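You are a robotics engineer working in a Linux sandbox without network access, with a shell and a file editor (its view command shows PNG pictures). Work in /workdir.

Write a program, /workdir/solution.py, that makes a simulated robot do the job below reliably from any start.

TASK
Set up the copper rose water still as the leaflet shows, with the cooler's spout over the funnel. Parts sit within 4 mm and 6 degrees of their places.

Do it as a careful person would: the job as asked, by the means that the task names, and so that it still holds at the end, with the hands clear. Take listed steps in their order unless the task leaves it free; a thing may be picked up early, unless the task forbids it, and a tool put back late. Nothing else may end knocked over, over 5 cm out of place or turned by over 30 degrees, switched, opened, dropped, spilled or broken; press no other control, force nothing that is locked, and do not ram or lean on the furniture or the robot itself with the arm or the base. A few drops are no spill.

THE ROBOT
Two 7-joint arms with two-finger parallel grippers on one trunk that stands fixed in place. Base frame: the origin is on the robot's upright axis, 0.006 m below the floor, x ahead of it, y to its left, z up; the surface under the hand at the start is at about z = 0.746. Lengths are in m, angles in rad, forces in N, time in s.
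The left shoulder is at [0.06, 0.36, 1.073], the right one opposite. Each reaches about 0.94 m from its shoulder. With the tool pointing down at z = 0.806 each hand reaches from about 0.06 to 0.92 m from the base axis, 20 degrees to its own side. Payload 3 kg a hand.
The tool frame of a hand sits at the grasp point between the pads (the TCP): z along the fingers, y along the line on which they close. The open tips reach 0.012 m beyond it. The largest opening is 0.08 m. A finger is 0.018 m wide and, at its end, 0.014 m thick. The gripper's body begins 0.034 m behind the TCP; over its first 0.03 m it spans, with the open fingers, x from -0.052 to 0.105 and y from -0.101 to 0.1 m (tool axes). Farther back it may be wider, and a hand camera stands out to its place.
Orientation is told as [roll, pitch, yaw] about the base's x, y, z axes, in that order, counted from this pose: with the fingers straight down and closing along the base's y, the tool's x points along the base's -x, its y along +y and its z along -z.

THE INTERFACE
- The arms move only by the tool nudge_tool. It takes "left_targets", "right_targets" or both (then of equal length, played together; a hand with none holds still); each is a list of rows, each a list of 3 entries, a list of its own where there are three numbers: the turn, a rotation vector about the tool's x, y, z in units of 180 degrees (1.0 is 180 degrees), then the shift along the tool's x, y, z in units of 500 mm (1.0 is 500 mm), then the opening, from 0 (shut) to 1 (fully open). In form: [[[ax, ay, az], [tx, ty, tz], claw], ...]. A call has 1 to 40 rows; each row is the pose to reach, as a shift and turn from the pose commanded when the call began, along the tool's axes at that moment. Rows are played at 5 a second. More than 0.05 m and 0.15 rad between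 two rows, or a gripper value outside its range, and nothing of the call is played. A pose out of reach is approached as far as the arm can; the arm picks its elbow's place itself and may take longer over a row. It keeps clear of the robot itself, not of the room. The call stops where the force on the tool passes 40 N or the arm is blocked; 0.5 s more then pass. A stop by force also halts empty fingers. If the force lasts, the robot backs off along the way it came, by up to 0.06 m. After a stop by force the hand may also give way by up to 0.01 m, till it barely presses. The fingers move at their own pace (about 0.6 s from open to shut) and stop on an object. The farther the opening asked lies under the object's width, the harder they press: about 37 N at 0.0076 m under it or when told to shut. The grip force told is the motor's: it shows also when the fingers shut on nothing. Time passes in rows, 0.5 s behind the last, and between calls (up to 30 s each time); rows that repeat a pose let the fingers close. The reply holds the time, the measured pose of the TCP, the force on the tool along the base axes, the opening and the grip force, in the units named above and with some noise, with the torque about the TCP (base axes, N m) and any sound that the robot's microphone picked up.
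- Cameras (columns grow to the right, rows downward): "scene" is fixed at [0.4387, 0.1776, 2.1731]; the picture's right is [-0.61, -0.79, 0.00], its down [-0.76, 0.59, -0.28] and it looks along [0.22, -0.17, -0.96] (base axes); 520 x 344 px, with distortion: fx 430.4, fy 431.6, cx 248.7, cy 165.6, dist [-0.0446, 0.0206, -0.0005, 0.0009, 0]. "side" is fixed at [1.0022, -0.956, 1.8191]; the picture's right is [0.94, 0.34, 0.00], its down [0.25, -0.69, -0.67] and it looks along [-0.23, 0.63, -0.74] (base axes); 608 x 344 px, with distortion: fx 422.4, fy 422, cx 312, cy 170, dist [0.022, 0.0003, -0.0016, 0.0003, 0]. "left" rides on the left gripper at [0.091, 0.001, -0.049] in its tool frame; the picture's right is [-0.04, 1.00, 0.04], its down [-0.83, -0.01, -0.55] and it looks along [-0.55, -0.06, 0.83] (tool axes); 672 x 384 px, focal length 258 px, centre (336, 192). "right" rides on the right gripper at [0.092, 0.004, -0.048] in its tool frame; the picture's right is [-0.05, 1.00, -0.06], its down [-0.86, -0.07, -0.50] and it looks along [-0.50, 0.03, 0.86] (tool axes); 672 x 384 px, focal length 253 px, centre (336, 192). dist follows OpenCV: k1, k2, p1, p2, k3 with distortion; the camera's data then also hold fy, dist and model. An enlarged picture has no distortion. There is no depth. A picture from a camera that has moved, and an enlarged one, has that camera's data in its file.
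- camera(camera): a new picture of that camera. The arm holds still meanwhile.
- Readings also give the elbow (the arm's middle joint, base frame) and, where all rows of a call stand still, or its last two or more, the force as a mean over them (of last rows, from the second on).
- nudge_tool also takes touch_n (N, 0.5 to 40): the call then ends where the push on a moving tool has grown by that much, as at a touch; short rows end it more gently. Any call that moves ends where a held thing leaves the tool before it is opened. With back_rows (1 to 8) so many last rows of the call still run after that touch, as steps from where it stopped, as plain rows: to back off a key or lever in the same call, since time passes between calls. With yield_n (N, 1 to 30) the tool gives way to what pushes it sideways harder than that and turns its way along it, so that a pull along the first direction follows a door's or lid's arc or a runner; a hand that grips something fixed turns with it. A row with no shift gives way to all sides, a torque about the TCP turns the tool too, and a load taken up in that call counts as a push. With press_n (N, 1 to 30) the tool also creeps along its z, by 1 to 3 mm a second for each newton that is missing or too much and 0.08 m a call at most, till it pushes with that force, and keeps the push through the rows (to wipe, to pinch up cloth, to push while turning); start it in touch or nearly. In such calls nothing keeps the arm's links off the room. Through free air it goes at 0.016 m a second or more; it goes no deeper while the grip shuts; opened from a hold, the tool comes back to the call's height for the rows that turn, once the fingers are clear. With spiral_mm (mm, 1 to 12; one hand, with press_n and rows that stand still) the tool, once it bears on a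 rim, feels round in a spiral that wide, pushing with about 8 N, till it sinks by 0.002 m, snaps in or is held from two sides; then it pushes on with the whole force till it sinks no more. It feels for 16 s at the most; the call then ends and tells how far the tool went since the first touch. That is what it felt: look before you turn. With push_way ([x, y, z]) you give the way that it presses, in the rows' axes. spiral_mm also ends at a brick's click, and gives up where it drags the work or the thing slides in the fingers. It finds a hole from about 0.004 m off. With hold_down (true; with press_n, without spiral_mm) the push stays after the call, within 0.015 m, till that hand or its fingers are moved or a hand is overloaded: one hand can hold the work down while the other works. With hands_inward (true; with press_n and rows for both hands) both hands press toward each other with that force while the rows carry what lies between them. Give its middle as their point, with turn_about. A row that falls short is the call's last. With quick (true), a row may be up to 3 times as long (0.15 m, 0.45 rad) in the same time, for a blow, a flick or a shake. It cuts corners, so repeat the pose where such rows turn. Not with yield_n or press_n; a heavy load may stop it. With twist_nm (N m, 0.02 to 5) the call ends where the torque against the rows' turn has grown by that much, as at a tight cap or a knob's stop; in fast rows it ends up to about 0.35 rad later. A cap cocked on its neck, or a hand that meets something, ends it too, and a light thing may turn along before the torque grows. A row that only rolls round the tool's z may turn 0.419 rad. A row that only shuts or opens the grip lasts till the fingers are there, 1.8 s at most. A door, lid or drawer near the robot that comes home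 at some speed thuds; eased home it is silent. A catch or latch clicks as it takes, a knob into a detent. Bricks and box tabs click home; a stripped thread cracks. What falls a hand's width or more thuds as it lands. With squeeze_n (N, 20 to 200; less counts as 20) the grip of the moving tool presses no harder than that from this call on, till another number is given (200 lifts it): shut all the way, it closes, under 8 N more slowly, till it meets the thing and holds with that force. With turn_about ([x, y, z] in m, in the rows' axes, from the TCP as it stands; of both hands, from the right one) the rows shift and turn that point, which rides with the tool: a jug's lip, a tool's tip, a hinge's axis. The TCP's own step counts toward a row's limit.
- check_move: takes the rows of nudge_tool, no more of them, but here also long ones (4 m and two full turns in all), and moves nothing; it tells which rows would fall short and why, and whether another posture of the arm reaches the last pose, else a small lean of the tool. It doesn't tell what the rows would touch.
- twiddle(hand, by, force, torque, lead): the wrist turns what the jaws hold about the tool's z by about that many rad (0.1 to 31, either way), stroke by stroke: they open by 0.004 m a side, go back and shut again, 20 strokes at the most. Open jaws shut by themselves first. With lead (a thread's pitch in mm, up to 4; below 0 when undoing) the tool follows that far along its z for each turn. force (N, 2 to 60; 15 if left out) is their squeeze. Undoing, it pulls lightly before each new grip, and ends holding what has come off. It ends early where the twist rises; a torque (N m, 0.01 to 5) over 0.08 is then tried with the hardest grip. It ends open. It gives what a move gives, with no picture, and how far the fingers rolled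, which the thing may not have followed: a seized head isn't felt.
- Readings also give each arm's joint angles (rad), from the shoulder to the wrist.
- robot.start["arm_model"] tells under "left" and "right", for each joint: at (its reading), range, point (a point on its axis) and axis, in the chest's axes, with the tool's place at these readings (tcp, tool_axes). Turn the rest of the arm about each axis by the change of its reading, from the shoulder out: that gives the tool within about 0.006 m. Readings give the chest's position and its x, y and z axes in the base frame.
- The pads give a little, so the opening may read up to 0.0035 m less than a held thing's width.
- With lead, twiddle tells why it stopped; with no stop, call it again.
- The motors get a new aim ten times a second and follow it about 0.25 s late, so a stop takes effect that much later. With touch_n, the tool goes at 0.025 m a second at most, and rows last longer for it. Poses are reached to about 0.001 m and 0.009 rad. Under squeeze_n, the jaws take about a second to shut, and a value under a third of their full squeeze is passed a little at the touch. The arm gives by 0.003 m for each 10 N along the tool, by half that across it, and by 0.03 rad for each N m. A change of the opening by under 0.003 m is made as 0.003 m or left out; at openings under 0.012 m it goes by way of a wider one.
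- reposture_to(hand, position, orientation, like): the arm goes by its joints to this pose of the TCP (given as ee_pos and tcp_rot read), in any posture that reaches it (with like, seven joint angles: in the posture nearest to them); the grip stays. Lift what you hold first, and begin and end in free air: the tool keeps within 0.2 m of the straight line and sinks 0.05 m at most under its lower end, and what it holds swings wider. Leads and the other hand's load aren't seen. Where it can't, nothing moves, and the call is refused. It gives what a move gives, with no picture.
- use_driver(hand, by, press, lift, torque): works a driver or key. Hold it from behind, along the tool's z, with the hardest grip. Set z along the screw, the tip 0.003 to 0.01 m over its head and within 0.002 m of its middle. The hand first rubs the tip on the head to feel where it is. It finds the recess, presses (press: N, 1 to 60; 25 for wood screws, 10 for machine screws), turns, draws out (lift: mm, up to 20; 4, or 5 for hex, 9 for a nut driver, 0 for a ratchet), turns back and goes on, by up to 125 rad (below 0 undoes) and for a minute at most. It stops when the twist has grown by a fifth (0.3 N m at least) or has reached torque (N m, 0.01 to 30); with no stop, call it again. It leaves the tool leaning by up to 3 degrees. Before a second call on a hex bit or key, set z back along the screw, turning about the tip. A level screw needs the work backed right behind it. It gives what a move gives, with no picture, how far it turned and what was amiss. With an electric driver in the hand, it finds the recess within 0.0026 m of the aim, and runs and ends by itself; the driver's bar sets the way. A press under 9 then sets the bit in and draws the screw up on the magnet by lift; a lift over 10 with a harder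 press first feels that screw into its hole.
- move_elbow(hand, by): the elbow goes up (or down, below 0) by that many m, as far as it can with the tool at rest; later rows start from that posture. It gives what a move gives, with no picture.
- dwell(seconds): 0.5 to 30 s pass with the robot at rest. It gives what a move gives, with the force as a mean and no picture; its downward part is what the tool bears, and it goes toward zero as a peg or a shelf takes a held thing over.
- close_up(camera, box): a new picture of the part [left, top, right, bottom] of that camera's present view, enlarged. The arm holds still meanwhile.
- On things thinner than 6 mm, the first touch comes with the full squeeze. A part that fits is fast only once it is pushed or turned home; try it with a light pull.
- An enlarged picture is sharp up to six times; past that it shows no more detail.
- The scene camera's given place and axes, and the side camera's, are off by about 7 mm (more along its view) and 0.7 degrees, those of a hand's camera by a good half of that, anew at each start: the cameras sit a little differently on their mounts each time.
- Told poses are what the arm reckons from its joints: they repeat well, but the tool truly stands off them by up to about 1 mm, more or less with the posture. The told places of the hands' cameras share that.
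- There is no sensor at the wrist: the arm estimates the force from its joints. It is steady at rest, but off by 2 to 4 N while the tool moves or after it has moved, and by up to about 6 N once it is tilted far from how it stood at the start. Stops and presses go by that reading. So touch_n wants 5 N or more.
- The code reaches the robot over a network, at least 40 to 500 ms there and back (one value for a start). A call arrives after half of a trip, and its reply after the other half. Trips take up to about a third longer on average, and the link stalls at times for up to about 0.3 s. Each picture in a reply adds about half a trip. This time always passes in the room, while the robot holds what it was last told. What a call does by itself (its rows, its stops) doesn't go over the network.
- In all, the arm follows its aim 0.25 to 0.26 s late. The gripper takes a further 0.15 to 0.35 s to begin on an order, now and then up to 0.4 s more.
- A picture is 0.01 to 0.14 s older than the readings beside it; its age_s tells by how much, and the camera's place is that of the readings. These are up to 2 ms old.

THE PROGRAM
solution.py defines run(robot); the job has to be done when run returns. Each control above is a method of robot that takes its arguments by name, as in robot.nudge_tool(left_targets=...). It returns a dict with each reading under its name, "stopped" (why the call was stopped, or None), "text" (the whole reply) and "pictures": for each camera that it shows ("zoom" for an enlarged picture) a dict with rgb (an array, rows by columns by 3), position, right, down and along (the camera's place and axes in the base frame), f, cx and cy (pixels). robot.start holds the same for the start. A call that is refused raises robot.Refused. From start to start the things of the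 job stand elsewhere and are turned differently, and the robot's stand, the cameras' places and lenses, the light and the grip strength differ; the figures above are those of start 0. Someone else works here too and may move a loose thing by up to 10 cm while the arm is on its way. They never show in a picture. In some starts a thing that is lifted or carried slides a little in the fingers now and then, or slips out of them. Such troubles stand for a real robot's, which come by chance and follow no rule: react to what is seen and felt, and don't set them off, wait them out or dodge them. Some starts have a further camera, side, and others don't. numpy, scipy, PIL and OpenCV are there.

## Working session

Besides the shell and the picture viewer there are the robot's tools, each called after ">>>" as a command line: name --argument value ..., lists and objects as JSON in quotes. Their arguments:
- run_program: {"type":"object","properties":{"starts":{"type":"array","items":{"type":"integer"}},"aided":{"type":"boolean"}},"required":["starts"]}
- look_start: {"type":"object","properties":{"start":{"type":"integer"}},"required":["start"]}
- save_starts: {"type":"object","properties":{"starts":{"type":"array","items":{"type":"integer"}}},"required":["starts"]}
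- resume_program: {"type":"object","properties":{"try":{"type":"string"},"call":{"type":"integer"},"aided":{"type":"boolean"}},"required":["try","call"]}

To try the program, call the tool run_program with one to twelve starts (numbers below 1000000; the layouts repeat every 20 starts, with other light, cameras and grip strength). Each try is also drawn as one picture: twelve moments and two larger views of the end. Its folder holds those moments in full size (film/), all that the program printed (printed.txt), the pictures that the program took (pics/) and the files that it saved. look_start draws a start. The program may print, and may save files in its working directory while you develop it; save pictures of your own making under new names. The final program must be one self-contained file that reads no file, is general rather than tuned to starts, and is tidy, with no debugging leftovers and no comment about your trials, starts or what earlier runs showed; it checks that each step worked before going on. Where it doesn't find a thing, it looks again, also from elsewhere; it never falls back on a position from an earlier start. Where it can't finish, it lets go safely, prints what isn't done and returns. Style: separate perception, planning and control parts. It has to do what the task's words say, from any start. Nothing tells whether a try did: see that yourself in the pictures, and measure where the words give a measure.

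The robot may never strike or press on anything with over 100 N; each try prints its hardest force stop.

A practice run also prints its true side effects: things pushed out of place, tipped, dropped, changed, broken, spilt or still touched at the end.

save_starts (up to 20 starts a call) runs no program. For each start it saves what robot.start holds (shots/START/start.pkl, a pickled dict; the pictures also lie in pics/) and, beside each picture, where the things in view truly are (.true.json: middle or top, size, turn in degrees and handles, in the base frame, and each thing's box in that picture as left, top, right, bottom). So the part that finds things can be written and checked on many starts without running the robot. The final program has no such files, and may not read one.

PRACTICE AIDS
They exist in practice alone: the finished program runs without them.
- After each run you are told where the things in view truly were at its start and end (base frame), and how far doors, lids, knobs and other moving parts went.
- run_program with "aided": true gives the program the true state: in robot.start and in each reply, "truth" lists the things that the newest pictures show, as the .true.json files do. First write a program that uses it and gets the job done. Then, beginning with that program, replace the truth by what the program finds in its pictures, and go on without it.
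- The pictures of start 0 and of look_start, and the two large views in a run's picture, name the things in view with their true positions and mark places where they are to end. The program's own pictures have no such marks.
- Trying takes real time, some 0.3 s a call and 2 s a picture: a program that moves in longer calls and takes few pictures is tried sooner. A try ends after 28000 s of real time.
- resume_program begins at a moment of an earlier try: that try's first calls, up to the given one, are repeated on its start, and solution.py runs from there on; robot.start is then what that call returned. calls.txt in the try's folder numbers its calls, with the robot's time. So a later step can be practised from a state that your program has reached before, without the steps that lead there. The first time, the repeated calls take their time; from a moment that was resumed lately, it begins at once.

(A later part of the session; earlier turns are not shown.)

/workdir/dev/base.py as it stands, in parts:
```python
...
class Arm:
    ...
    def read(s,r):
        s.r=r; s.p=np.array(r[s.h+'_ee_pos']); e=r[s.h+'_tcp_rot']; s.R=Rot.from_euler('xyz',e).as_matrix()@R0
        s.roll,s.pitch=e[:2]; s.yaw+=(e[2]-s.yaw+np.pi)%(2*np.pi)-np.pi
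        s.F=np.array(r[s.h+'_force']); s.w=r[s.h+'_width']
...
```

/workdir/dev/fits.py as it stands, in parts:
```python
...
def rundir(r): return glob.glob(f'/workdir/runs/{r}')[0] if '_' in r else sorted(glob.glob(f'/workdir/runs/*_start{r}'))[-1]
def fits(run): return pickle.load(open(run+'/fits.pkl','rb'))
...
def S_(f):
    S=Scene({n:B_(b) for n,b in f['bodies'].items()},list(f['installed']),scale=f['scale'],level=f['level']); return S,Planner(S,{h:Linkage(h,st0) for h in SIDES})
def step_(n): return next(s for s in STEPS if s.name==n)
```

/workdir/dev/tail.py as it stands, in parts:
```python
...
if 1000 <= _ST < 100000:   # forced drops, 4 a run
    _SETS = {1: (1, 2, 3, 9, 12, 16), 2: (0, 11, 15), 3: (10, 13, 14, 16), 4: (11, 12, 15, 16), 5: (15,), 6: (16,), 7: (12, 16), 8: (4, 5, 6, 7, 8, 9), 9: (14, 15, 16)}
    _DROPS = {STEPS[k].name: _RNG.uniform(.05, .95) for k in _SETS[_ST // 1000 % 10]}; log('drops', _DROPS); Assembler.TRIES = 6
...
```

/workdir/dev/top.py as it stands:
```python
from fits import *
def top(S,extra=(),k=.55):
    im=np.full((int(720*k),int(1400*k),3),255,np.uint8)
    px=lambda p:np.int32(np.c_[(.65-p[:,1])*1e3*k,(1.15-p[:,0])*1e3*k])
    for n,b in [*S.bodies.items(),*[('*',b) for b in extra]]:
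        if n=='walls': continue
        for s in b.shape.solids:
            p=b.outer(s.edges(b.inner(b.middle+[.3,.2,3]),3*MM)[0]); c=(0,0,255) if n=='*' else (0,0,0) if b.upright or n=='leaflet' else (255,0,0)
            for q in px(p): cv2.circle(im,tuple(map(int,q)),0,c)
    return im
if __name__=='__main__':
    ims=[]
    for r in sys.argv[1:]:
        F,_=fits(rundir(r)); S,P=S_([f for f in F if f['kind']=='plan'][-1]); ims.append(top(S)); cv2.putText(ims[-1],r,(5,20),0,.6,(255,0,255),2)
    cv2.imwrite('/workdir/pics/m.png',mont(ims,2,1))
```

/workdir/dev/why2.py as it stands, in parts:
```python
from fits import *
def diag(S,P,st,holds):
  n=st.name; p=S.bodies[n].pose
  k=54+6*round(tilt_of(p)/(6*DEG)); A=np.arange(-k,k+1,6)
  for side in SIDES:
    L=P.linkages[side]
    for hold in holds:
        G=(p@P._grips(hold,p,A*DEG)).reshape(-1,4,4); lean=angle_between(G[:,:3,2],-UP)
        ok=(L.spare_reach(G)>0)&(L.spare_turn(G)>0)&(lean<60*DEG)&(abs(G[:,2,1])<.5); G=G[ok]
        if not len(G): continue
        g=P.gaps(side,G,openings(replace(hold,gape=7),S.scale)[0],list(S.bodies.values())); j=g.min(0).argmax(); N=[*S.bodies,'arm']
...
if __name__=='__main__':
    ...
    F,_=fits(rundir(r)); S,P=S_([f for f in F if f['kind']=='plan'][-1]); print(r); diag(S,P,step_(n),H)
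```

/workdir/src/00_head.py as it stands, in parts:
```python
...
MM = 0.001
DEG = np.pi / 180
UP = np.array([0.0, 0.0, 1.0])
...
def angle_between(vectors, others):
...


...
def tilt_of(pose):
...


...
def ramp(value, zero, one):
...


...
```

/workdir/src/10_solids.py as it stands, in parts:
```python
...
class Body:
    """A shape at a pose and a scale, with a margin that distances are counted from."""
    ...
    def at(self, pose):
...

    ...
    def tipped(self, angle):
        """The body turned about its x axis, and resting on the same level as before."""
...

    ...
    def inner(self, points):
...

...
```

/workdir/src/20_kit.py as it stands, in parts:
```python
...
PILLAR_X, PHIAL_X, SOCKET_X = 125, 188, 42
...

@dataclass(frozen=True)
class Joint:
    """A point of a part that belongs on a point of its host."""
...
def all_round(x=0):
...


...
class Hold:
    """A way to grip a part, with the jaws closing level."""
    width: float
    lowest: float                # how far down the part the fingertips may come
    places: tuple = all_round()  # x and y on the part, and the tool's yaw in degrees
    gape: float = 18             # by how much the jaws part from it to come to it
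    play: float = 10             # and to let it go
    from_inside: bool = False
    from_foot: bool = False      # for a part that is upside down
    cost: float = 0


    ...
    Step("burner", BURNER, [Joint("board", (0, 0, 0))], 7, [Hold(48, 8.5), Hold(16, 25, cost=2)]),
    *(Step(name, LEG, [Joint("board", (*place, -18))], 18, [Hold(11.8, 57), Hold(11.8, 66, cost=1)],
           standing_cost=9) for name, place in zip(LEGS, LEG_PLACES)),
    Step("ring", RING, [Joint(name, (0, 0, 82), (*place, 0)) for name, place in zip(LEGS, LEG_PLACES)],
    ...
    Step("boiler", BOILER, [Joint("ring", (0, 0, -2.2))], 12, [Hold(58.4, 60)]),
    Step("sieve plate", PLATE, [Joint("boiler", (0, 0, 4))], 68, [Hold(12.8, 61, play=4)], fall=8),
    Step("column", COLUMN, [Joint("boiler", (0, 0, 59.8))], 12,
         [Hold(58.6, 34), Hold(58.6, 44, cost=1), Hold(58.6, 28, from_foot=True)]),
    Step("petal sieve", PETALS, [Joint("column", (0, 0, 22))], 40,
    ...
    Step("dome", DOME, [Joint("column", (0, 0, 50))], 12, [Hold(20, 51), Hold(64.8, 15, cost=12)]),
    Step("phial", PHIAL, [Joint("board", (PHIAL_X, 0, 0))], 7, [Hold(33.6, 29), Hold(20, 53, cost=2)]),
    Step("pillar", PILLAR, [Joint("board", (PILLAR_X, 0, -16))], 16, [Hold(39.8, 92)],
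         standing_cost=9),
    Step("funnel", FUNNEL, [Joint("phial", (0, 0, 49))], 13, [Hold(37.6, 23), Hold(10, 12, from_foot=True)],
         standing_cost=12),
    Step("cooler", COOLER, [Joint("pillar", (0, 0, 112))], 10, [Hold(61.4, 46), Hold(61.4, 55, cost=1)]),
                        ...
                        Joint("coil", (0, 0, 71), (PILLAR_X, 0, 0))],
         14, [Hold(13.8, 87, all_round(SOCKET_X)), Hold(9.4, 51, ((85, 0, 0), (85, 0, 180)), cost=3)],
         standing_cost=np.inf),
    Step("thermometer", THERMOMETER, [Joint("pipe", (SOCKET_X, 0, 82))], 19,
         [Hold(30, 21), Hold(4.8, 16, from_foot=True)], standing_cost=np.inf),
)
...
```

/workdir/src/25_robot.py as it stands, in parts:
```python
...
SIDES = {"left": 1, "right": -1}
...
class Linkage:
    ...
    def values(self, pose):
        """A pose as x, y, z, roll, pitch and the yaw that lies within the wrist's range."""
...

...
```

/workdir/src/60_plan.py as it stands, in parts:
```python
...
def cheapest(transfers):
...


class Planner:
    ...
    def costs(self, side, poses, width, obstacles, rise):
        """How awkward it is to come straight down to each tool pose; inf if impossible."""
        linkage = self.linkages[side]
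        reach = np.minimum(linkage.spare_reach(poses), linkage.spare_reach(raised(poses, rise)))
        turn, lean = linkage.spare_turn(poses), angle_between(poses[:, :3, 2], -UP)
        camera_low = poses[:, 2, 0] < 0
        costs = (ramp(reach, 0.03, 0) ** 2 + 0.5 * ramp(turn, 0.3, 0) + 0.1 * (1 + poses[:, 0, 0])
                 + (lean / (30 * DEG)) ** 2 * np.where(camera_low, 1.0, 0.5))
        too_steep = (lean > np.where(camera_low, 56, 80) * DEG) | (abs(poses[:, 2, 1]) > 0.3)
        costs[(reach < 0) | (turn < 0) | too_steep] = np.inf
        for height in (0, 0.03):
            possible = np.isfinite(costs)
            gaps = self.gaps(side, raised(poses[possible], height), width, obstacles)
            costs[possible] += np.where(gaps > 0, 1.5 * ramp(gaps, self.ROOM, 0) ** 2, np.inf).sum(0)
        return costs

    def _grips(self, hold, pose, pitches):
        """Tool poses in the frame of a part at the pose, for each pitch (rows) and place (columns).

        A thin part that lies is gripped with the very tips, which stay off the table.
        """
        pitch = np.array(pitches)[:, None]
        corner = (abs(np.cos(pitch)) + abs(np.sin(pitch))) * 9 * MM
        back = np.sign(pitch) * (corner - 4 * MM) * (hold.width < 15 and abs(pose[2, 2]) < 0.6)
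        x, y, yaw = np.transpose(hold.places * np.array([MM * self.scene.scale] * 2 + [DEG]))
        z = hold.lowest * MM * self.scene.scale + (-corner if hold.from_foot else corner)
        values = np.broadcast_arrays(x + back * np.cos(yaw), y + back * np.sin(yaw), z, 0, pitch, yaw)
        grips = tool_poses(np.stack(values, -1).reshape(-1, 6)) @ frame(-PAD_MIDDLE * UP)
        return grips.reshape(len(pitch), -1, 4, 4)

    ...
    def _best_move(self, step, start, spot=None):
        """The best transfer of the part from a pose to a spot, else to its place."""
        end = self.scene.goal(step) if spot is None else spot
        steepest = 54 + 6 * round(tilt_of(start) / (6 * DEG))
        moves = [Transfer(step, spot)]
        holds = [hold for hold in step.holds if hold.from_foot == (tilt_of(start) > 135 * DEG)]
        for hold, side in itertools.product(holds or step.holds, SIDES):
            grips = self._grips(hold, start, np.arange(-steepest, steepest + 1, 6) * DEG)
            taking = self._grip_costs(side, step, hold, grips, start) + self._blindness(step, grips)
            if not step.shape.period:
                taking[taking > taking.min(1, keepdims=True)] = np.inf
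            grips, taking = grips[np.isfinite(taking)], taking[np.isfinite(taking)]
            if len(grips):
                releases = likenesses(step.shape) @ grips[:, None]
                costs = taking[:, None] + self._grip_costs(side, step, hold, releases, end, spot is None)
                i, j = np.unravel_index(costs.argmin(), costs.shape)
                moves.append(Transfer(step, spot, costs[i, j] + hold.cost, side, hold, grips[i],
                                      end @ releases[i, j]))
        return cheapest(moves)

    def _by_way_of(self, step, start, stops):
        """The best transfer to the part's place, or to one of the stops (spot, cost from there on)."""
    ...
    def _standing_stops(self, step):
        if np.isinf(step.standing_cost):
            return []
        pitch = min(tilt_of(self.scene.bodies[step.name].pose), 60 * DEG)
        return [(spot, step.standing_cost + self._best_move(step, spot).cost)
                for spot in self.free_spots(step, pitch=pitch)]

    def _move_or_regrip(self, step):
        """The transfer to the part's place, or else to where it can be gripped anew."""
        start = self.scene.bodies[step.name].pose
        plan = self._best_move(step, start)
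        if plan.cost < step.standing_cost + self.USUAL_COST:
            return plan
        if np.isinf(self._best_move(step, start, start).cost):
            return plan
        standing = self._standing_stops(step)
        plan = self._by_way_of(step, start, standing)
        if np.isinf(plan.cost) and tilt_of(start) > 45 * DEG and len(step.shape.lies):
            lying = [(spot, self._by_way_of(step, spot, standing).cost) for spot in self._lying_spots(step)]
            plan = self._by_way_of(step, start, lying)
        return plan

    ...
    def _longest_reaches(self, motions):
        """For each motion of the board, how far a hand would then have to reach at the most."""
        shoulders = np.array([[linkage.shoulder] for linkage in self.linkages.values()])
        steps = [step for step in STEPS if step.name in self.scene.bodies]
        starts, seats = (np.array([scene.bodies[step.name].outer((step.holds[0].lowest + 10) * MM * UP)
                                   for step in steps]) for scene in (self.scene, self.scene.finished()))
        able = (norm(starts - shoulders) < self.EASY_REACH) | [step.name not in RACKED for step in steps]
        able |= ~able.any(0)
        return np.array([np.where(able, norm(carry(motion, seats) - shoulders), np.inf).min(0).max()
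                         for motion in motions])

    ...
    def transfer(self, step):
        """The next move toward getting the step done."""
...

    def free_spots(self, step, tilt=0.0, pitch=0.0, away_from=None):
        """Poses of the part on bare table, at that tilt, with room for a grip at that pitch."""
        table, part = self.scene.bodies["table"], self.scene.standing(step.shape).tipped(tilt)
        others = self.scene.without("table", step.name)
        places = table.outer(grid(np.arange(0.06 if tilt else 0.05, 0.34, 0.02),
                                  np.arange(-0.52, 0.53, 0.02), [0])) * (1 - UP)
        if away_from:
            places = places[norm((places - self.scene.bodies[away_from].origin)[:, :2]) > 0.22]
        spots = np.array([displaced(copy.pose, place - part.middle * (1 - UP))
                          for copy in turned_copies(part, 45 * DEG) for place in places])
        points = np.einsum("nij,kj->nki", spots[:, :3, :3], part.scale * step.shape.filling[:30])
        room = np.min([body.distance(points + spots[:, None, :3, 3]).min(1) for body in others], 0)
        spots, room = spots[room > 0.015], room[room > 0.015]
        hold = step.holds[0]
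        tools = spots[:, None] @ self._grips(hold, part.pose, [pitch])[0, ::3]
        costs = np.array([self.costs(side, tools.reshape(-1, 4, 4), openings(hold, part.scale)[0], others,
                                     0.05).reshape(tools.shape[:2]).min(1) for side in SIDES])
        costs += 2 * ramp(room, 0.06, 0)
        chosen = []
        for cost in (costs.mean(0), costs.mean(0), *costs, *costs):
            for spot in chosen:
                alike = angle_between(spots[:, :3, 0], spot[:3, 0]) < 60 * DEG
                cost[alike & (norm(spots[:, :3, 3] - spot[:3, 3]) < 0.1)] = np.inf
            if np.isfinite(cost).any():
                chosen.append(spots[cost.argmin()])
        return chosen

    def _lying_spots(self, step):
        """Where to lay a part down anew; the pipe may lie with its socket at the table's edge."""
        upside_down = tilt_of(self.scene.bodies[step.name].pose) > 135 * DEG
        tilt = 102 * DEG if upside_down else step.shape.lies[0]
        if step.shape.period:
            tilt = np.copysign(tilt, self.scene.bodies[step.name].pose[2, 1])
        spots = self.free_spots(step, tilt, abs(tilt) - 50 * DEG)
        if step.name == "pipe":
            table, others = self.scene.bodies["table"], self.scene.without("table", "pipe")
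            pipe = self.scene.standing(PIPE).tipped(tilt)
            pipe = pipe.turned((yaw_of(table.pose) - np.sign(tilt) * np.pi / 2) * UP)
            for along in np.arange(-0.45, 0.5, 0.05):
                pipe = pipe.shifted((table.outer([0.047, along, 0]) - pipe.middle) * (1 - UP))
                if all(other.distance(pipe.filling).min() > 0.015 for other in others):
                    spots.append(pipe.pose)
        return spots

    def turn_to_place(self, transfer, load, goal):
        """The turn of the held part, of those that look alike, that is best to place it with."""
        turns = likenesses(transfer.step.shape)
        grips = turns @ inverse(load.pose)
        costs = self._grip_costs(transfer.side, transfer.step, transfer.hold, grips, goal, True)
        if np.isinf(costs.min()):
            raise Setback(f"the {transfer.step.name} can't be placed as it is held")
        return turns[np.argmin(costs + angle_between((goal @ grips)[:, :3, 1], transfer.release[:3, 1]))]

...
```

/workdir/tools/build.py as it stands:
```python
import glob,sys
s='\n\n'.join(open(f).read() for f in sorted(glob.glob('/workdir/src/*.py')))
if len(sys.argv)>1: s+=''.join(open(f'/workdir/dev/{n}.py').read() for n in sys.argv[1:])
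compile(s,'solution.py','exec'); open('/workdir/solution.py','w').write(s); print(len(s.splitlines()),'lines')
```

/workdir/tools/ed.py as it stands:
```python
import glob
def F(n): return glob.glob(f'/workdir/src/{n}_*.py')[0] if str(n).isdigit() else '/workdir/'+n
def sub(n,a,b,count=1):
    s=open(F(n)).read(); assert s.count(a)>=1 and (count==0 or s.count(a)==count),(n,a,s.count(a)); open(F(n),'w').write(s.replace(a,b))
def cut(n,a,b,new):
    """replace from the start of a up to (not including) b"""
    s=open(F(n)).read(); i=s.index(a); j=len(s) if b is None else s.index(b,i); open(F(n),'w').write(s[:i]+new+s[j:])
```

```bash
cd /workdir && PYTHONPATH=tools python - <<'E'
from ed import *
sub('20','''    from_foot: bool = False      # for a part that is upside down
''','''    spare: bool = False          # for a fallen part; then they come no higher than that limit
''')
sub('20','''    lowest: float                # how far down the part the fingertips may come''','''    limit: float                 # how far down the part the fingertips may come''')
sub('20','''@dataclass(frozen=True)
class Step:''','''def spare_holds(width, *limits, x=0):
    return [Hold(width, limit, all_round(x), spare=True, cost=5) for limit in limits]


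@dataclass(frozen=True)
class Step:''')
sub('20','''18, [Hold(11.8, 57), Hold(11.8, 66, cost=1)],
           standing_cost=9) for''','''18,
           [Hold(11.8, 57), Hold(11.8, 66, cost=1), *spare_holds(11.8, 20, 50)], standing_cost=9)
      for''')
sub('20','Hold(58.6, 28, from_foot=True)','*spare_holds(58.6, 28)')
sub('20','68, [Hold(12.8, 61, play=4)], fall=8)','68,\n         [Hold(12.8, 61, play=4), *spare_holds(47.6, 16)], fall=8)')
sub('20','7, [Hold(33.6, 29), Hold(20, 53, cost=2)])','7,\n         [Hold(33.6, 29), Hold(20, 53, cost=2), *spare_holds(33.6, 26)])')
sub('20','''16, [Hold(39.8, 92)],
         standing_cost=9)''','''16,
         [Hold(39.8, 92), *spare_holds(39.8, 40, 70, 100)], standing_cost=9)''')
sub('20','''13, [Hold(37.6, 23), Hold(10, 12, from_foot=True)],
         standing_cost=12)''','''13, [Hold(37.6, 23), *spare_holds(10, 12)],
         standing_cost=12)''')
sub('20','Hold(4.8, 16, from_foot=True)','*spare_holds(4.8, 16)')
sub('20','''14, [Hold(13.8, 87, all_round(SOCKET_X)), Hold(9.4, 51, ((85, 0, 0), (85, 0, 180)), cost=3)],
         standing_cost=np.inf)''','''14, [Hold(13.8, 87, all_round(SOCKET_X)), Hold(9.4, 51, ((85, 0, 0), (85, 0, 180)), cost=3),
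              *spare_holds(9.4, 64), *spare_holds(9.4, 28, x=PILLAR_X)], standing_cost=np.inf)''')
sub('60','hold.lowest * MM * self.scene.scale + (-corner if hold.from_foot else corner)','hold.limit * MM * self.scene.scale + (-corner if hold.spare else corner)')
sub('60','holds[0].lowest','holds[0].limit')
sub('60','''        A thin part that lies is gripped with the very tips, which stay off the table.
''','''        Thin and spare holds on a lying part are taken with the very tips, which stay off the table.
''')
sub('60','''        back = np.sign(pitch) * (corner - 4 * MM) * (hold.width < 15 and abs(pose[2, 2]) < 0.6)
''','''        by_the_tips = (hold.width < 15 or hold.spare) and abs(pose[2, 2]) < 0.6
        back = np.sign(pitch) * (corner - 4 * MM) * by_the_tips
''')
sub('60','''        holds = [hold for hold in step.holds if hold.from_foot == (tilt_of(start) > 135 * DEG)]
        for hold, side in itertools.product(holds or step.holds, SIDES):
''','''        holds = [hold for hold in step.holds if not hold.spare or tilt_of(start) > 20 * DEG]
        for hold, side in itertools.product(holds, SIDES):
''')
sub('60','(abs(poses[:, 2, 1]) > 0.3)','(abs(poses[:, 2, 1]) > 0.55)')
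sub('60','''        standing = self._standing_stops(step)
        plan = self._by_way_of(step, start, standing)
        if np.isinf(plan.cost) and tilt_of(start) > 45 * DEG and len(step.shape.lies):
            lying = [(spot, self._by_way_of(step, spot, standing).cost) for spot in self._lying_spots(step)]
''','''        fallen = tilt_of(start) > 20 * DEG and len(step.shape.lies)
        stops = self._toppling_stops(step) if fallen and step.name == "pipe" else self._standing_stops(step)
        plan = self._by_way_of(step, start, stops)
        if np.isinf(plan.cost) and fallen:
            lying = [(spot, self._by_way_of(step, spot, stops).cost) for spot in self._lying_spots(step)]
''')
sub('60','''    def _move_or_regrip(self, step):''','''    def _toppling_stops(self, step):
        """Where to let a flat part go so that it settles on its other face."""
        way = -np.sign(self.scene.bodies[step.name].pose[2, 1])
        stops = []
        for spot in self.free_spots(step, way * 36 * DEG, 36 * DEG):
            settled = Body(step.shape, spot, self.scene.scale).tipped(way * 52 * DEG)
            stops.append((spot, 3 * self.USUAL_COST + self._best_move(step, settled.pose).cost))
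        return stops

    def _move_or_regrip(self, step):''')
cut('60','    def _lying_spots(','    def turn_to_place(','''    def _lying_spots(self, step):
        """Where to lay a fallen part down anew; one that is upside down is left to settle."""
        pose = self.scene.bodies[step.name].pose
        tilt = 102 * DEG if tilt_of(pose) > 135 * DEG else step.shape.lies[0]
        return self.free_spots(step, np.copysign(tilt, pose[2, 1]), tilt - 50 * DEG)

''')
sub('dev/lying.py','''            R.set''','''                if abs(tilt_of(T.spot)-36*DEG)<.02: b=S2.bodies['pipe']; S2.bodies['pipe']=b.tipped(np.copysign(52*DEG,b.pose[2,1])); o+='t'
            R.set''')
E
cd dev; cat > w4.py <<'E'
from fits import *
import time
for r in sys.argv[1:]:
    F,_=fits(rundir(r)); f=[f for f in F if f['kind']=='plan'][-1]; S,P=S_(f); st=step_(f['name'])
    for k in range(4):
        t0=time.time(); T=P.transfer(st)
        if T.side is None or np.isinf(T.cost): print(r,'INF'); break
        b=S.bodies[T.step.name]; print(r,T.step.name,T.side,T.hold.width,T.hold.limit,round(T.cost,1),P.linkages[T.side].values(b.pose@T.grip)[3:]/DEG,P.linkages[T.side].values(T.release)[3:]/DEG,'' if T.spot is None else (T.spot[:3,3],round(tilt_of(T.spot)/DEG)),f'{time.time()-t0:.0f}s')
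        if T.spot is None: break
        b=b.at(T.spot)
        if abs(tilt_of(T.spot)-36*DEG)<.02: b=b.tipped(np.copysign(52*DEG,b.pose[2,1]))
        S.bodies[T.step.name]=b
E
python w4.py 2001 4003 2007
```

```text
2001 pillar right 39.8 40 16.4 [ 21.64  21.98 -81.5 ] [ 0. 24. 45.] (array([ 0.58, -0.59,  0.76]), 90) 4s
2001 pillar right 39.8 92 6.1 [  -0.   60. -135.] [  0.   -30.   102.88]  0s
4003 pillar right 39.8 70 23.3 [  0.   -13.11 -83.71] [  0.  78. 160.] (array([ 0.58, -0.  ,  0.73]), 0) 2s
4003 pillar right 39.8 92 2.4 [  0.  -6. -30.] [-0.   -6.   35.85]  0s
2007 pipe right 13.8 87 35.3 [  1.13   6.26 -19.34] [ 0.  8. 45.] (array([ 0.66, -0.4 ,  0.74]), 88) 16s
2007 pipe right 13.8 87 30.0 [ 14.23 -45.08  34.47] [-25.51  76.29 147.01] (array([ 0.63, -0.01,  0.74]), 36) 11s
2007 pipe right 13.8 87 6.9 [ -0.  52. 180.] [  0.   -36.     7.15]  0s
```

```bash
cd /workdir && PYTHONPATH=tools python - <<'E'
from ed import *
sub('60','if np.isinf(plan.cost) and fallen:','if fallen and plan.cost > 4 * self.USUAL_COST:')
sub('60','''lying = [(spot, self._by_way_of(step, spot, stops).cost) for spot in self._lying_spots(step)]
            plan = self._by_way_of(step, start, lying)''','''lying = [(spot, self.USUAL_COST + self._by_way_of(step, spot, stops).cost)
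                     for spot in self._lying_spots(step)]
            plan = cheapest([plan, self._by_way_of(step, start, lying)])''')
sub('60','''np.where(camera_low, 1.0, 0.5))''','''np.where(camera_low, 1.0, 0.5) + (4 * slant) ** 2)''')
sub('60','''        camera_low = poses[:, 2, 0] < 0
''','''        camera_low, slant = poses[:, 2, 0] < 0, abs(poses[:, 2, 1])
''')
sub('60','(abs(poses[:, 2, 1]) > 0.55)','(slant > 0.55)')
sub('60','''    def free_spots(self, step, tilt=0.0, pitch=0.0, away_from=None):
        """Poses of the part on bare table, at that tilt, with room for a grip at that pitch."""''','''    def free_spots(self, step, tilt=0.0, lean=0.0, away_from=None):
        """Poses of the part on bare table, at that tilt, with room for a hand that leans so far."""''')
sub('60','''        tools = spots[:, None] @ self._grips(hold, part.pose, [pitch])[0, ::3]
''','''        grips = self._grips(hold, part.pose, [abs(abs(tilt) - lean), -abs(abs(tilt) - lean)])[:, ::3]
        tools = spots[:, None] @ grips[abs(angle_between((part.pose @ grips)[..., :3, 2], -UP) - lean) < DEG]
''')
sub('60','''        costs += 2 * ramp(room, 0.06, 0)
''','''        inward, along, _ = table.inner(spots[:, :3, :3] @ step.shape.middle + spots[:, :3, 3]).T
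        costs += 2 * ramp(room, 0.06, 0) + ramp(inward, 0.12, 0.05) + ramp(abs(along), 0.4, 0.55)
''')
sub('60','''        pitch = min(tilt_of(self.scene.bodies[step.name].pose), 60 * DEG)
''','''        lean = min(tilt_of(self.scene.bodies[step.name].pose), 60 * DEG)
''')
sub('60','self.free_spots(step, pitch=pitch)','self.free_spots(step, lean=lean)')
sub('60','way * 36 * DEG, 36 * DEG)','way * 36 * DEG, 72 * DEG)')
sub('60','pose[2, 1]), tilt - 50 * DEG)','pose[2, 1]), 50 * DEG)')
E
cd dev; python w4.py 2001 4003 2007; cd ..; (timeout 500 python dev/lying.py 1 'pillar|coil|pipe|third|dome|thermo|phial' 0 2 4 6 8 > /tmp/a.txt 2>&1 & timeout 500 python dev/lying.py 2 'pillar|coil|pipe|third|dome|thermo|phial' 9 11 13 16 18 > /tmp/b.txt 2>&1; wait; cat /tmp/a.txt /tmp/b.txt)
```

```text
2001 pillar right 39.8 40 21.9 [-20.08  -5.14  91.93] [ 0. -6. 90.] (array([ 0.58, -0.31,  0.76]), 90) 4s
2001 pillar right 39.8 92 6.3 [-0. 54. 90.] [  0.   -36.   102.88]  0s
4003 pillar right 39.8 40 17.5 [ 0.    7.11 96.29] [-0.  6. 90.] (array([ 0.63, -0.14,  0.75]), 90) 5s
4003 pillar right 39.8 92 6.5 [-0. 54. 90.] [  0.   -36.    95.85]  0s
2007 INF
third leg    90lP 90P 90lP 90clP 90lP
dome         72P 122clP 122lP 72P 122lP
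phial        90lP 90lP 90lP 90lP 90lP
pillar       90lP 90P 90P 90lP 90lP
coil         112lP 90lP 112X[18:] 112lP 90P
pipe         -88P 88X[-11:] 88X[take ok,6] 88X[take ok,6] -88lP
thermometer  57P 57P 57P 180lP 180lP
third leg    90lP 90lP 90P 90clP 90lP
dome         122clP(25s) 72P 72P 122lP 122X[25:]
phial        90lP 90lP 90lP 90lP 90lP
pillar       90P 90lP 90P 90P 90lP
coil         90P 112lP 112lP 112lP 112lP
pipe         -88P -88P -88lP 88X[take ok,6] -88P
thermometer  57P 57P 90lP 57P 180lP
```

```bash
cd /workdir && PYTHONPATH=tools python - <<'E'
from ed import *
sub('60','way * 36 * DEG, 72 * DEG)','way * 17 * DEG, 53 * DEG)')
sub('60','way * 52 * DEG','way * 71 * DEG')
for f in ('dev/w4.py','dev/lying.py'): sub(f,'36*DEG','17*DEG'); sub(f,'52*DEG','71*DEG')
E
cd dev; python w4.py 2007; cd ..; (timeout 500 python dev/lying.py 1 'pipe' 0 1 2 3 4 5 6 7 8 10 > /tmp/a.txt 2>&1 & timeout 500 python dev/lying.py 2 'pipe' 9 11 12 13 14 15 16 17 18 19 > /tmp/b.txt 2>&1; wait; cat /tmp/a.txt /tmp/b.txt)
```

```text
2007 pipe right 13.8 87 28.2 [ -1.9   53.73 159.01] [  0. -53.  45.] (array([ 0.95, -0.37,  0.74]), 17) 8s
2007 pipe right 13.8 87 6.4 [  -0.   46. -135.] [ -0.   -42.     7.15]  0s
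pipe         -88X[-11:board] -88P 88X[-11:] -88lP -88lP 88lltP -88lP -88X[13:] 88lltP -88P
pipe         88ltP -88P -88lP -88lP 88lltP 88lltP 88lltP 88X[19:] 88lltP -88lP
```

```bash
cd /workdir && sed -i 's/2: (0, 11, 15)/2: (11, 15)/' dev/tail.py; python tools/build.py tail && cd /tmp && python -c "exec(open('/workdir/solution.py').read())"; rm -rf /workdir/runs/01[7-9]_*/v
```

```text
2255 lines
```

>>> run_program --starts '[2011,2019,5012,5014,3016,3018,2000]' --aided true

```text
start 2011: the program ran to its end; ended at 2464 s after 1046 calls; force stops 0; side effects: none; picture: runs/024_start2011/film.png
truly, at the start (base frame, m): spirit burner middle [0.682, 0.372, 0.75], turned -99.0 degrees; tripod leg middle [0.615, 0.188, 0.779], turned 167.0 degrees; tripod leg middle [0.625, 0.147, 0.779], turned -34.0 degrees; tripod leg middle [0.636, 0.105, 0.779], turned 130.0 degrees; tripod ring middle [0.887, 0.114, 0.736], turned -74.0 degrees; copper boiler middle [0.663, 0.013, 0.765], turned -90.0 degrees; sieve plate middle [0.74, 0.102, 0.765], turned -95.0 degrees; copper column middle [0.924, 0.261, 0.761], turned -122.0 degrees; petal sieve middle [0.638, -0.235, 0.757], turned -94.0 degrees; copper dome middle [0.731, 0.194, 0.762], turned -97.0 degrees; wooden pillar middle [0.6, -0.495, 0.797], turned 156.0 degrees; blue phial middle [0.74, -0.55, 0.761], turned -97.0 degrees; small funnel middle [0.588, -0.43, 0.759], turned -13.0 degrees; copper cooler middle [0.711, -0.328, 0.767], turned -131.0 degrees; cooling coil middle [0.758, -0.442, 0.771], turned -129.0 degrees; swan neck pipe middle [0.846, -0.487, 0.782], turned 82.0 degrees
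truly, at the end (base frame, m): spirit burner middle [0.847, -0.054, 0.771], turned 102.0 degrees; tripod leg middle [0.89, -0.077, 0.779], turned -146.0 degrees; tripod leg middle [0.805, -0.079, 0.78], turned -16.0 degrees; tripod leg middle [0.846, -0.004, 0.779], turned 35.0 degrees; tripod ring middle [0.854, -0.057, 0.817], turned -119.0 degrees; copper boiler middle [0.848, -0.053, 0.845], turned 111.0 degrees; sieve plate middle [0.849, -0.051, 0.848], turned -75.0 degrees; copper column middle [0.849, -0.053, 0.897], turned -131.0 degrees; petal sieve middle [0.848, -0.052, 0.914], turned 121.0 degrees; copper dome middle [0.849, -0.053, 0.945], turned 7.0 degrees; wooden pillar middle [0.79, -0.157, 0.795], turned -77.0 degrees; blue phial middle [0.761, -0.208, 0.781], turned -116.0 degrees; small funnel middle [0.762, -0.208, 0.815], turned 61.0 degrees; copper cooler middle [0.782, -0.171, 0.877], turned -119.0 degrees; cooling coil middle [0.791, -0.156, 0.897], turned -119.0 degrees; swan neck pipe middle [0.82, -0.105, 0.971], turned -120.0 degrees
Setback: the burner can't be placed as it is held.
Setback: dropped for a test.
Setback: the right hand was stopped on its way.
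Setback: dropped for a test.
Setback: the pipe was not found.
Setback: the pipe was not found.
The still is set up.

start 2019: the program ran to its end; ended at 2307 s after 937 calls; force stops 0; side effects: sl neck on the floor; picture: runs/024_start2019/film.png
truly, at the start (base frame, m): spirit burner middle [0.682, 0.221, 0.753], turned -90.0 degrees; tripod leg middle [0.606, 0.291, 0.783], turned 35.0 degrees; tripod leg middle [0.603, 0.249, 0.783], turned 24.0 degrees; tripod leg middle [0.601, 0.206, 0.783], turned 134.0 degrees; tripod ring middle [0.827, 0.239, 0.739], turned -114.0 degrees; copper boiler middle [0.822, 0.367, 0.768], turned -77.0 degrees; sieve plate middle [0.659, 0.11, 0.768], turned -95.0 degrees; copper column middle [0.693, 0.339, 0.764], turned -125.0 degrees; petal sieve middle [0.594, -0.07, 0.76], turned -75.0 degrees; copper dome middle [0.725, 0.431, 0.765], turned -97.0 degrees; wooden pillar middle [0.612, -0.423, 0.8], turned 129.0 degrees; blue phial middle [0.751, -0.428, 0.764], turned -102.0 degrees; small funnel middle [0.611, -0.357, 0.762], turned -72.0 degrees; copper cooler middle [0.621, -0.177, 0.77], turned -91.0 degrees; cooling coil middle [0.757, -0.256, 0.775], turned -108.0 degrees; swan neck pipe middle [0.881, -0.353, 0.785], turned 119.0 degrees
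truly, at the end (base frame, m): spirit burner middle [0.811, 0.024, 0.774], turned 165.0 degrees; tripod leg middle [0.86, 0.028, 0.783], turned 125.0 degrees; tripod leg middle [0.79, -0.022, 0.783], turned 13.0 degrees; tripod leg middle [0.783, 0.064, 0.783], turned 33.0 degrees; tripod ring middle [0.808, 0.016, 0.82], turned 155.0 degrees; copper boiler middle [0.811, 0.022, 0.848], turned -143.0 degrees; sieve plate middle [0.812, 0.022, 0.852], turned 80.0 degrees; copper column middle [0.811, 0.022, 0.9], turned 20.0 degrees; petal sieve middle [0.81, 0.022, 0.917], turned 41.0 degrees; copper dome middle [0.81, 0.022, 0.948], turned 67.0 degrees; wooden pillar middle [0.822, -0.095, 0.798], turned 105.0 degrees; blue phial middle [0.828, -0.154, 0.784], turned -127.0 degrees; small funnel middle [0.829, -0.153, 0.819], turned -138.0 degrees; copper cooler middle [0.824, -0.112, 0.88], turned -85.0 degrees; cooling coil middle [0.823, -0.095, 0.9], turned -132.0 degrees; swan neck pipe middle [0.526, -0.196, 0.0], turned -5.0 degrees
Setback: dropped for a test.
Setback: dropped for a test.
Setback: the pipe was not made out in the fingers.
Setback: the pipe was not found.
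Setback: the pipe was not found.
Setback: the pipe was not found.
Not done: pipe, thermometer.

start 5012: the program ran to its end; ended at 2615 s after 894 calls; force stops 0; side effects: sl neck is still touched; picture: runs/024_start5012/film.png
truly, at the start (base frame, m): spirit burner middle [0.715, 0.211, 0.751], turned -101.0 degrees; tripod leg middle [0.637, 0.223, 0.781], turned -39.0 degrees; tripod leg middle [0.625, 0.181, 0.781], turned -20.0 degrees; tripod leg middle [0.613, 0.139, 0.781], turned 94.0 degrees; tripod ring middle [0.846, 0.22, 0.736], turned -68.0 degrees; copper boiler middle [0.887, 0.361, 0.766], turned -93.0 degrees; sieve plate middle [0.604, 0.344, 0.766], turned -80.0 degrees; copper column middle [0.583, -0.075, 0.761], turned -97.0 degrees; petal sieve middle [0.738, 0.39, 0.758], turned -114.0 degrees; copper dome middle [0.623, 0.021, 0.762], turned -94.0 degrees; wooden pillar middle [0.668, -0.36, 0.798], turned -46.0 degrees; blue phial middle [0.722, -0.418, 0.761], turned -63.0 degrees; small funnel middle [0.638, -0.299, 0.759], turned -33.0 degrees; copper cooler middle [0.724, -0.302, 0.768], turned -85.0 degrees; cooling coil middle [0.672, -0.481, 0.773], turned -85.0 degrees; swan neck pipe middle [0.827, -0.389, 0.784], turned 87.0 degrees
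truly, at the end (base frame, m): spirit burner middle [0.805, 0.023, 0.772], turned 61.0 degrees; tripod leg middle [0.777, 0.066, 0.781], turned -9.0 degrees; tripod leg middle [0.781, -0.022, 0.781], turned 9.0 degrees; tripod leg middle [0.855, 0.025, 0.781], turned -18.0 degrees; tripod ring middle [0.812, 0.024, 0.82], turned -87.0 degrees; copper boiler middle [0.805, 0.023, 0.848], turned -91.0 degrees; sieve plate middle [0.806, 0.023, 0.852], turned 88.0 degrees; copper column middle [0.805, 0.023, 0.902], turned -144.0 degrees; petal sieve middle [0.805, 0.022, 0.919], turned 48.0 degrees; copper dome middle [0.806, 0.023, 0.952], turned 175.0 degrees; wooden pillar middle [0.81, -0.099, 0.797], turned 80.0 degrees; blue phial middle [0.813, -0.16, 0.783], turned -141.0 degrees; small funnel middle [0.813, -0.16, 0.818], turned 52.0 degrees; copper cooler middle [0.811, -0.116, 0.882], turned -88.0 degrees; cooling coil middle [0.812, -0.098, 0.902], turned -123.0 degrees; swan neck pipe middle [0.68, -0.223, 0.8], turned -84.0 degrees
Setback: the left hand was stopped on its way.
Setback: the sieve plate is not where it was.
Setback: the left hand was stopped on its way.
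Setback: dropped for a test.
Setback: the pipe does not go into its seat.
Setback: the pipe does not go into its seat.
Setback: the right hand was stopped on its way.
Setback: the right hand was stopped on its way.
The hands are not parked: the right hand was stopped on its way.
Not done: pipe, thermometer.

start 5014: the program ran to its end; ended at 2761 s after 1046 calls; force stops 0; side effects: none; picture: runs/024_start5014/film.png
truly, at the start (base frame, m): spirit burner middle [0.648, 0.23, 0.768], turned -55.0 degrees; tripod leg middle [0.67, 0.129, 0.798], turned -97.0 degrees; tripod leg middle [0.644, 0.093, 0.798], turned 78.0 degrees; tripod leg middle [0.618, 0.057, 0.798], turned -114.0 degrees; tripod ring middle [0.886, 0.102, 0.753], turned -106.0 degrees; copper boiler middle [0.889, 0.218, 0.784], turned -123.0 degrees; sieve plate middle [0.633, -0.026, 0.784], turned -93.0 degrees; copper column middle [0.773, 0.079, 0.779], turned -89.0 degrees; petal sieve middle [0.621, -0.167, 0.775], turned -114.0 degrees; copper dome middle [0.621, -0.473, 0.78], turned -102.0 degrees; wooden pillar middle [0.649, -0.377, 0.816], turned -32.0 degrees; blue phial middle [0.703, -0.504, 0.779], turned -81.0 degrees; small funnel middle [0.626, -0.312, 0.777], turned 38.0 degrees; copper cooler middle [0.726, -0.404, 0.785], turned -119.0 degrees; cooling coil middle [0.729, 0.19, 0.79], turned -122.0 degrees; swan neck pipe middle [0.834, -0.522, 0.801], turned 67.0 degrees
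truly, at the end (base frame, m): spirit burner middle [0.841, -0.099, 0.79], turned -87.0 degrees; tripod leg middle [0.885, -0.126, 0.798], turned -118.0 degrees; tripod leg middle [0.797, -0.125, 0.798], turned 83.0 degrees; tripod leg middle [0.841, -0.049, 0.798], turned -169.0 degrees; tripod ring middle [0.834, -0.104, 0.837], turned 119.0 degrees; copper boiler middle [0.841, -0.1, 0.866], turned 166.0 degrees; sieve plate middle [0.841, -0.1, 0.87], turned 97.0 degrees; copper column middle [0.841, -0.101, 0.92], turned 170.0 degrees; petal sieve middle [0.841, -0.1, 0.937], turned 78.0 degrees; copper dome middle [0.842, -0.101, 0.969], turned 138.0 degrees; wooden pillar middle [0.778, -0.205, 0.814], turned -12.0 degrees; blue phial middle [0.747, -0.257, 0.8], turned -162.0 degrees; small funnel middle [0.747, -0.258, 0.836], turned 106.0 degrees; copper cooler middle [0.769, -0.22, 0.9], turned -121.0 degrees; cooling coil middle [0.779, -0.206, 0.92], turned -53.0 degrees; swan neck pipe middle [0.81, -0.154, 0.997], turned -121.0 degrees
Setback: the petal sieve is not where it was.
Setback: dropped for a test.
Setback: the pipe was not found.
Setback: the pipe was not found.
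Setback: the pipe was not found.
The still is set up.

start 3016: the program ran to its end; ended at 2890 s after 1173 calls; force stops 0; side effects: sl gauge on the floor; picture: runs/024_start3016/film.png
truly, at the start (base frame, m): spirit burner middle [0.689, -0.093, 0.764], turned -100.0 degrees; tripod leg middle [0.596, 0.281, 0.793], turned 25.0 degrees; tripod leg middle [0.604, 0.24, 0.793], turned 63.0 degrees; tripod leg middle [0.613, 0.199, 0.793], turned -146.0 degrees; tripod ring middle [0.845, 0.285, 0.75], turned -98.0 degrees; copper boiler middle [0.905, 0.431, 0.779], turned -58.0 degrees; sieve plate middle [0.611, 0.109, 0.779], turned -66.0 degrees; copper column middle [0.697, 0.376, 0.774], turned -69.0 degrees; petal sieve middle [0.839, -0.421, 0.77], turned -116.0 degrees; copper dome middle [0.622, 0.385, 0.775], turned -124.0 degrees; wooden pillar middle [0.652, -0.152, 0.81], turned -150.0 degrees; blue phial middle [0.696, 0.225, 0.774], turned -94.0 degrees; small funnel middle [0.696, -0.2, 0.772], turned -174.0 degrees; copper cooler middle [0.8, -0.212, 0.78], turned -74.0 degrees; cooling coil middle [0.81, -0.304, 0.785], turned -66.0 degrees; swan neck pipe middle [0.925, -0.311, 0.796], turned -103.0 degrees
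truly, at the end (base frame, m): spirit burner middle [0.839, 0.1, 0.785], turned 14.0 degrees; tripod leg middle [0.809, 0.139, 0.793], turned 101.0 degrees; tripod leg middle [0.819, 0.055, 0.793], turned -92.0 degrees; tripod leg middle [0.887, 0.106, 0.793], turned 89.0 degrees; tripod ring middle [0.847, 0.101, 0.83], turned -83.0 degrees; copper boiler middle [0.84, 0.1, 0.858], turned -51.0 degrees; sieve plate middle [0.84, 0.099, 0.861], turned 100.0 degrees; copper column middle [0.84, 0.1, 0.909], turned 97.0 degrees; petal sieve middle [0.841, 0.1, 0.926], turned -160.0 degrees; copper dome middle [0.84, 0.1, 0.957], turned 43.0 degrees; wooden pillar middle [0.852, -0.016, 0.808], turned 156.0 degrees; blue phial middle [0.86, -0.076, 0.795], turned 147.0 degrees; small funnel middle [0.859, -0.076, 0.829], turned -80.0 degrees; copper cooler middle [0.854, -0.033, 0.89], turned -84.0 degrees; cooling coil middle [0.852, -0.016, 0.91], turned 42.0 degrees; swan neck pipe middle [0.846, 0.042, 0.983], turned -84.0 degrees
Setback: dropped for a test.
Setback: dropped for a test.
Setback: dropped for a test.
Setback: dropped for a test.
Setback: the thermometer was not found.
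Setback: the thermometer was not found.
Setback: no hand can bring the thermometer to its place.
Setback: no hand can bring the thermometer to its place.
Setback: the thermometer was not found.
Not done: thermometer.

start 3018: the program ran to its end; ended at 2070 s after 870 calls; force stops 0; side effects: none; picture: runs/024_start3018/film.png
truly, at the start (base frame, m): spirit burner middle [0.617, 0.378, 0.769], turned -131.0 degrees; tripod leg middle [0.626, 0.28, 0.798], turned -176.0 degrees; tripod leg middle [0.633, 0.238, 0.798], turned 19.0 degrees; tripod leg middle [0.641, 0.196, 0.798], turned 118.0 degrees; tripod ring middle [0.887, 0.215, 0.754], turned -99.0 degrees; copper boiler middle [0.743, 0.316, 0.784], turned -135.0 degrees; sieve plate middle [0.68, 0.063, 0.784], turned -77.0 degrees; copper column middle [0.857, 0.386, 0.779], turned -69.0 degrees; petal sieve middle [0.65, -0.106, 0.775], turned -74.0 degrees; copper dome middle [0.727, 0.154, 0.78], turned -89.0 degrees; wooden pillar middle [0.64, -0.317, 0.815], turned -17.0 degrees; blue phial middle [0.678, -0.488, 0.779], turned -72.0 degrees; small funnel middle [0.638, -0.251, 0.777], turned -18.0 degrees; copper cooler middle [0.724, -0.315, 0.785], turned -82.0 degrees; cooling coil middle [0.769, -0.384, 0.79], turned -84.0 degrees; swan neck pipe middle [0.848, -0.407, 0.801], turned 78.0 degrees
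truly, at the end (base frame, m): spirit burner middle [0.813, 0.02, 0.789], turned 90.0 degrees; tripod leg middle [0.781, -0.018, 0.798], turned 16.0 degrees; tripod leg middle [0.795, 0.067, 0.798], turned -90.0 degrees; tripod leg middle [0.861, 0.012, 0.798], turned -10.0 degrees; tripod ring middle [0.82, 0.019, 0.836], turned -99.0 degrees; copper boiler middle [0.813, 0.02, 0.864], turned 25.0 degrees; sieve plate middle [0.816, 0.019, 0.867], turned 91.0 degrees; copper column middle [0.814, 0.019, 0.916], turned -88.0 degrees; petal sieve middle [0.813, 0.019, 0.933], turned 46.0 degrees; copper dome middle [0.814, 0.019, 0.964], turned 91.0 degrees; wooden pillar middle [0.793, -0.097, 0.813], turned 21.0 degrees; blue phial middle [0.813, -0.132, 0.789], turned 132.0 degrees; small funnel middle [0.935, -0.092, 0.761], turned 114.0 degrees; copper cooler middle [0.833, -0.275, 0.771], turned -102.0 degrees; cooling coil middle [0.769, -0.384, 0.79], turned -84.0 degrees; swan neck pipe middle [0.848, -0.407, 0.801], turned 78.0 degrees
Setback: the sieve plate is not where it was.
Setback: dropped for a test.
Setback: dropped for a test.
Setback: no hand can bring the funnel to its place.
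Setback: no hand can bring the funnel to its place.
Setback: no hand can bring the funnel to its place.
Setback: no hand can bring the funnel to its place.
Setback: no hand can bring the funnel to its place.
Setback: no hand can bring the funnel to its place.
Not done: funnel, cooler, coil, pipe, thermometer.

start 2000: the program ran to its end; ended at 1977 s after 830 calls; force stops 0; side effects: none; picture: runs/024_start2000/film.png
truly, at the start (base frame, m): spirit burner middle [0.76, 0.174, 0.765], turned -102.0 degrees; tripod leg middle [0.642, -0.464, 0.795], turned 47.0 degrees; tripod leg middle [0.637, -0.421, 0.795], turned 1.0 degrees; tripod leg middle [0.632, -0.378, 0.795], turned 81.0 degrees; tripod ring middle [0.849, 0.186, 0.751], turned -103.0 degrees; copper boiler middle [0.648, 0.309, 0.781], turned -113.0 degrees; sieve plate middle [0.615, 0.015, 0.781], turned -78.0 degrees; copper column middle [0.735, -0.446, 0.776], turned -85.0 degrees; petal sieve middle [0.722, -0.515, 0.772], turned -88.0 degrees; copper dome middle [0.861, 0.352, 0.777], turned -122.0 degrees; wooden pillar middle [0.883, -0.361, 0.812], turned 39.0 degrees; blue phial middle [0.63, -0.048, 0.776], turned -104.0 degrees; small funnel middle [0.881, -0.428, 0.774], turned -59.0 degrees; copper cooler middle [0.726, -0.342, 0.782], turned -85.0 degrees; cooling coil middle [0.745, 0.322, 0.787], turned -112.0 degrees; swan neck pipe middle [0.68, 0.136, 0.798], turned 83.0 degrees
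truly, at the end (base frame, m): spirit burner middle [0.805, -0.003, 0.787], turned 52.0 degrees; tripod leg middle [0.854, 0.002, 0.795], turned -34.0 degrees; tripod leg middle [0.782, -0.047, 0.795], turned -62.0 degrees; tripod leg middle [0.776, 0.039, 0.795], turned 180.0 degrees; tripod ring middle [0.812, -0.001, 0.834], turned -86.0 degrees; copper boiler middle [0.805, -0.002, 0.861], turned 50.0 degrees; sieve plate middle [0.806, -0.002, 0.865], turned 126.0 degrees; copper column middle [0.805, -0.003, 0.914], turned 70.0 degrees; petal sieve middle [0.805, -0.003, 0.931], turned 116.0 degrees; copper dome middle [0.805, -0.003, 0.963], turned 163.0 degrees; wooden pillar middle [0.813, -0.122, 0.811], turned 31.0 degrees; blue phial middle [0.818, -0.182, 0.797], turned -100.0 degrees; small funnel middle [0.819, -0.183, 0.832], turned 86.0 degrees; copper cooler middle [0.814, -0.139, 0.894], turned -86.0 degrees; cooling coil middle [0.745, 0.322, 0.787], turned -112.0 degrees; swan neck pipe middle [0.68, 0.136, 0.798], turned 83.0 degrees
Setback: the boiler is not where it was.
Setback: dropped for a test.
Setback: the left hand has no free way.
Setback: the left hand has no free way.
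Setback: the left hand has no free way.
Setback: the left hand has no free way.
Setback: the left hand has no free way.
Setback: the left hand has no free way.
Not done: coil, pipe, thermometer.
```

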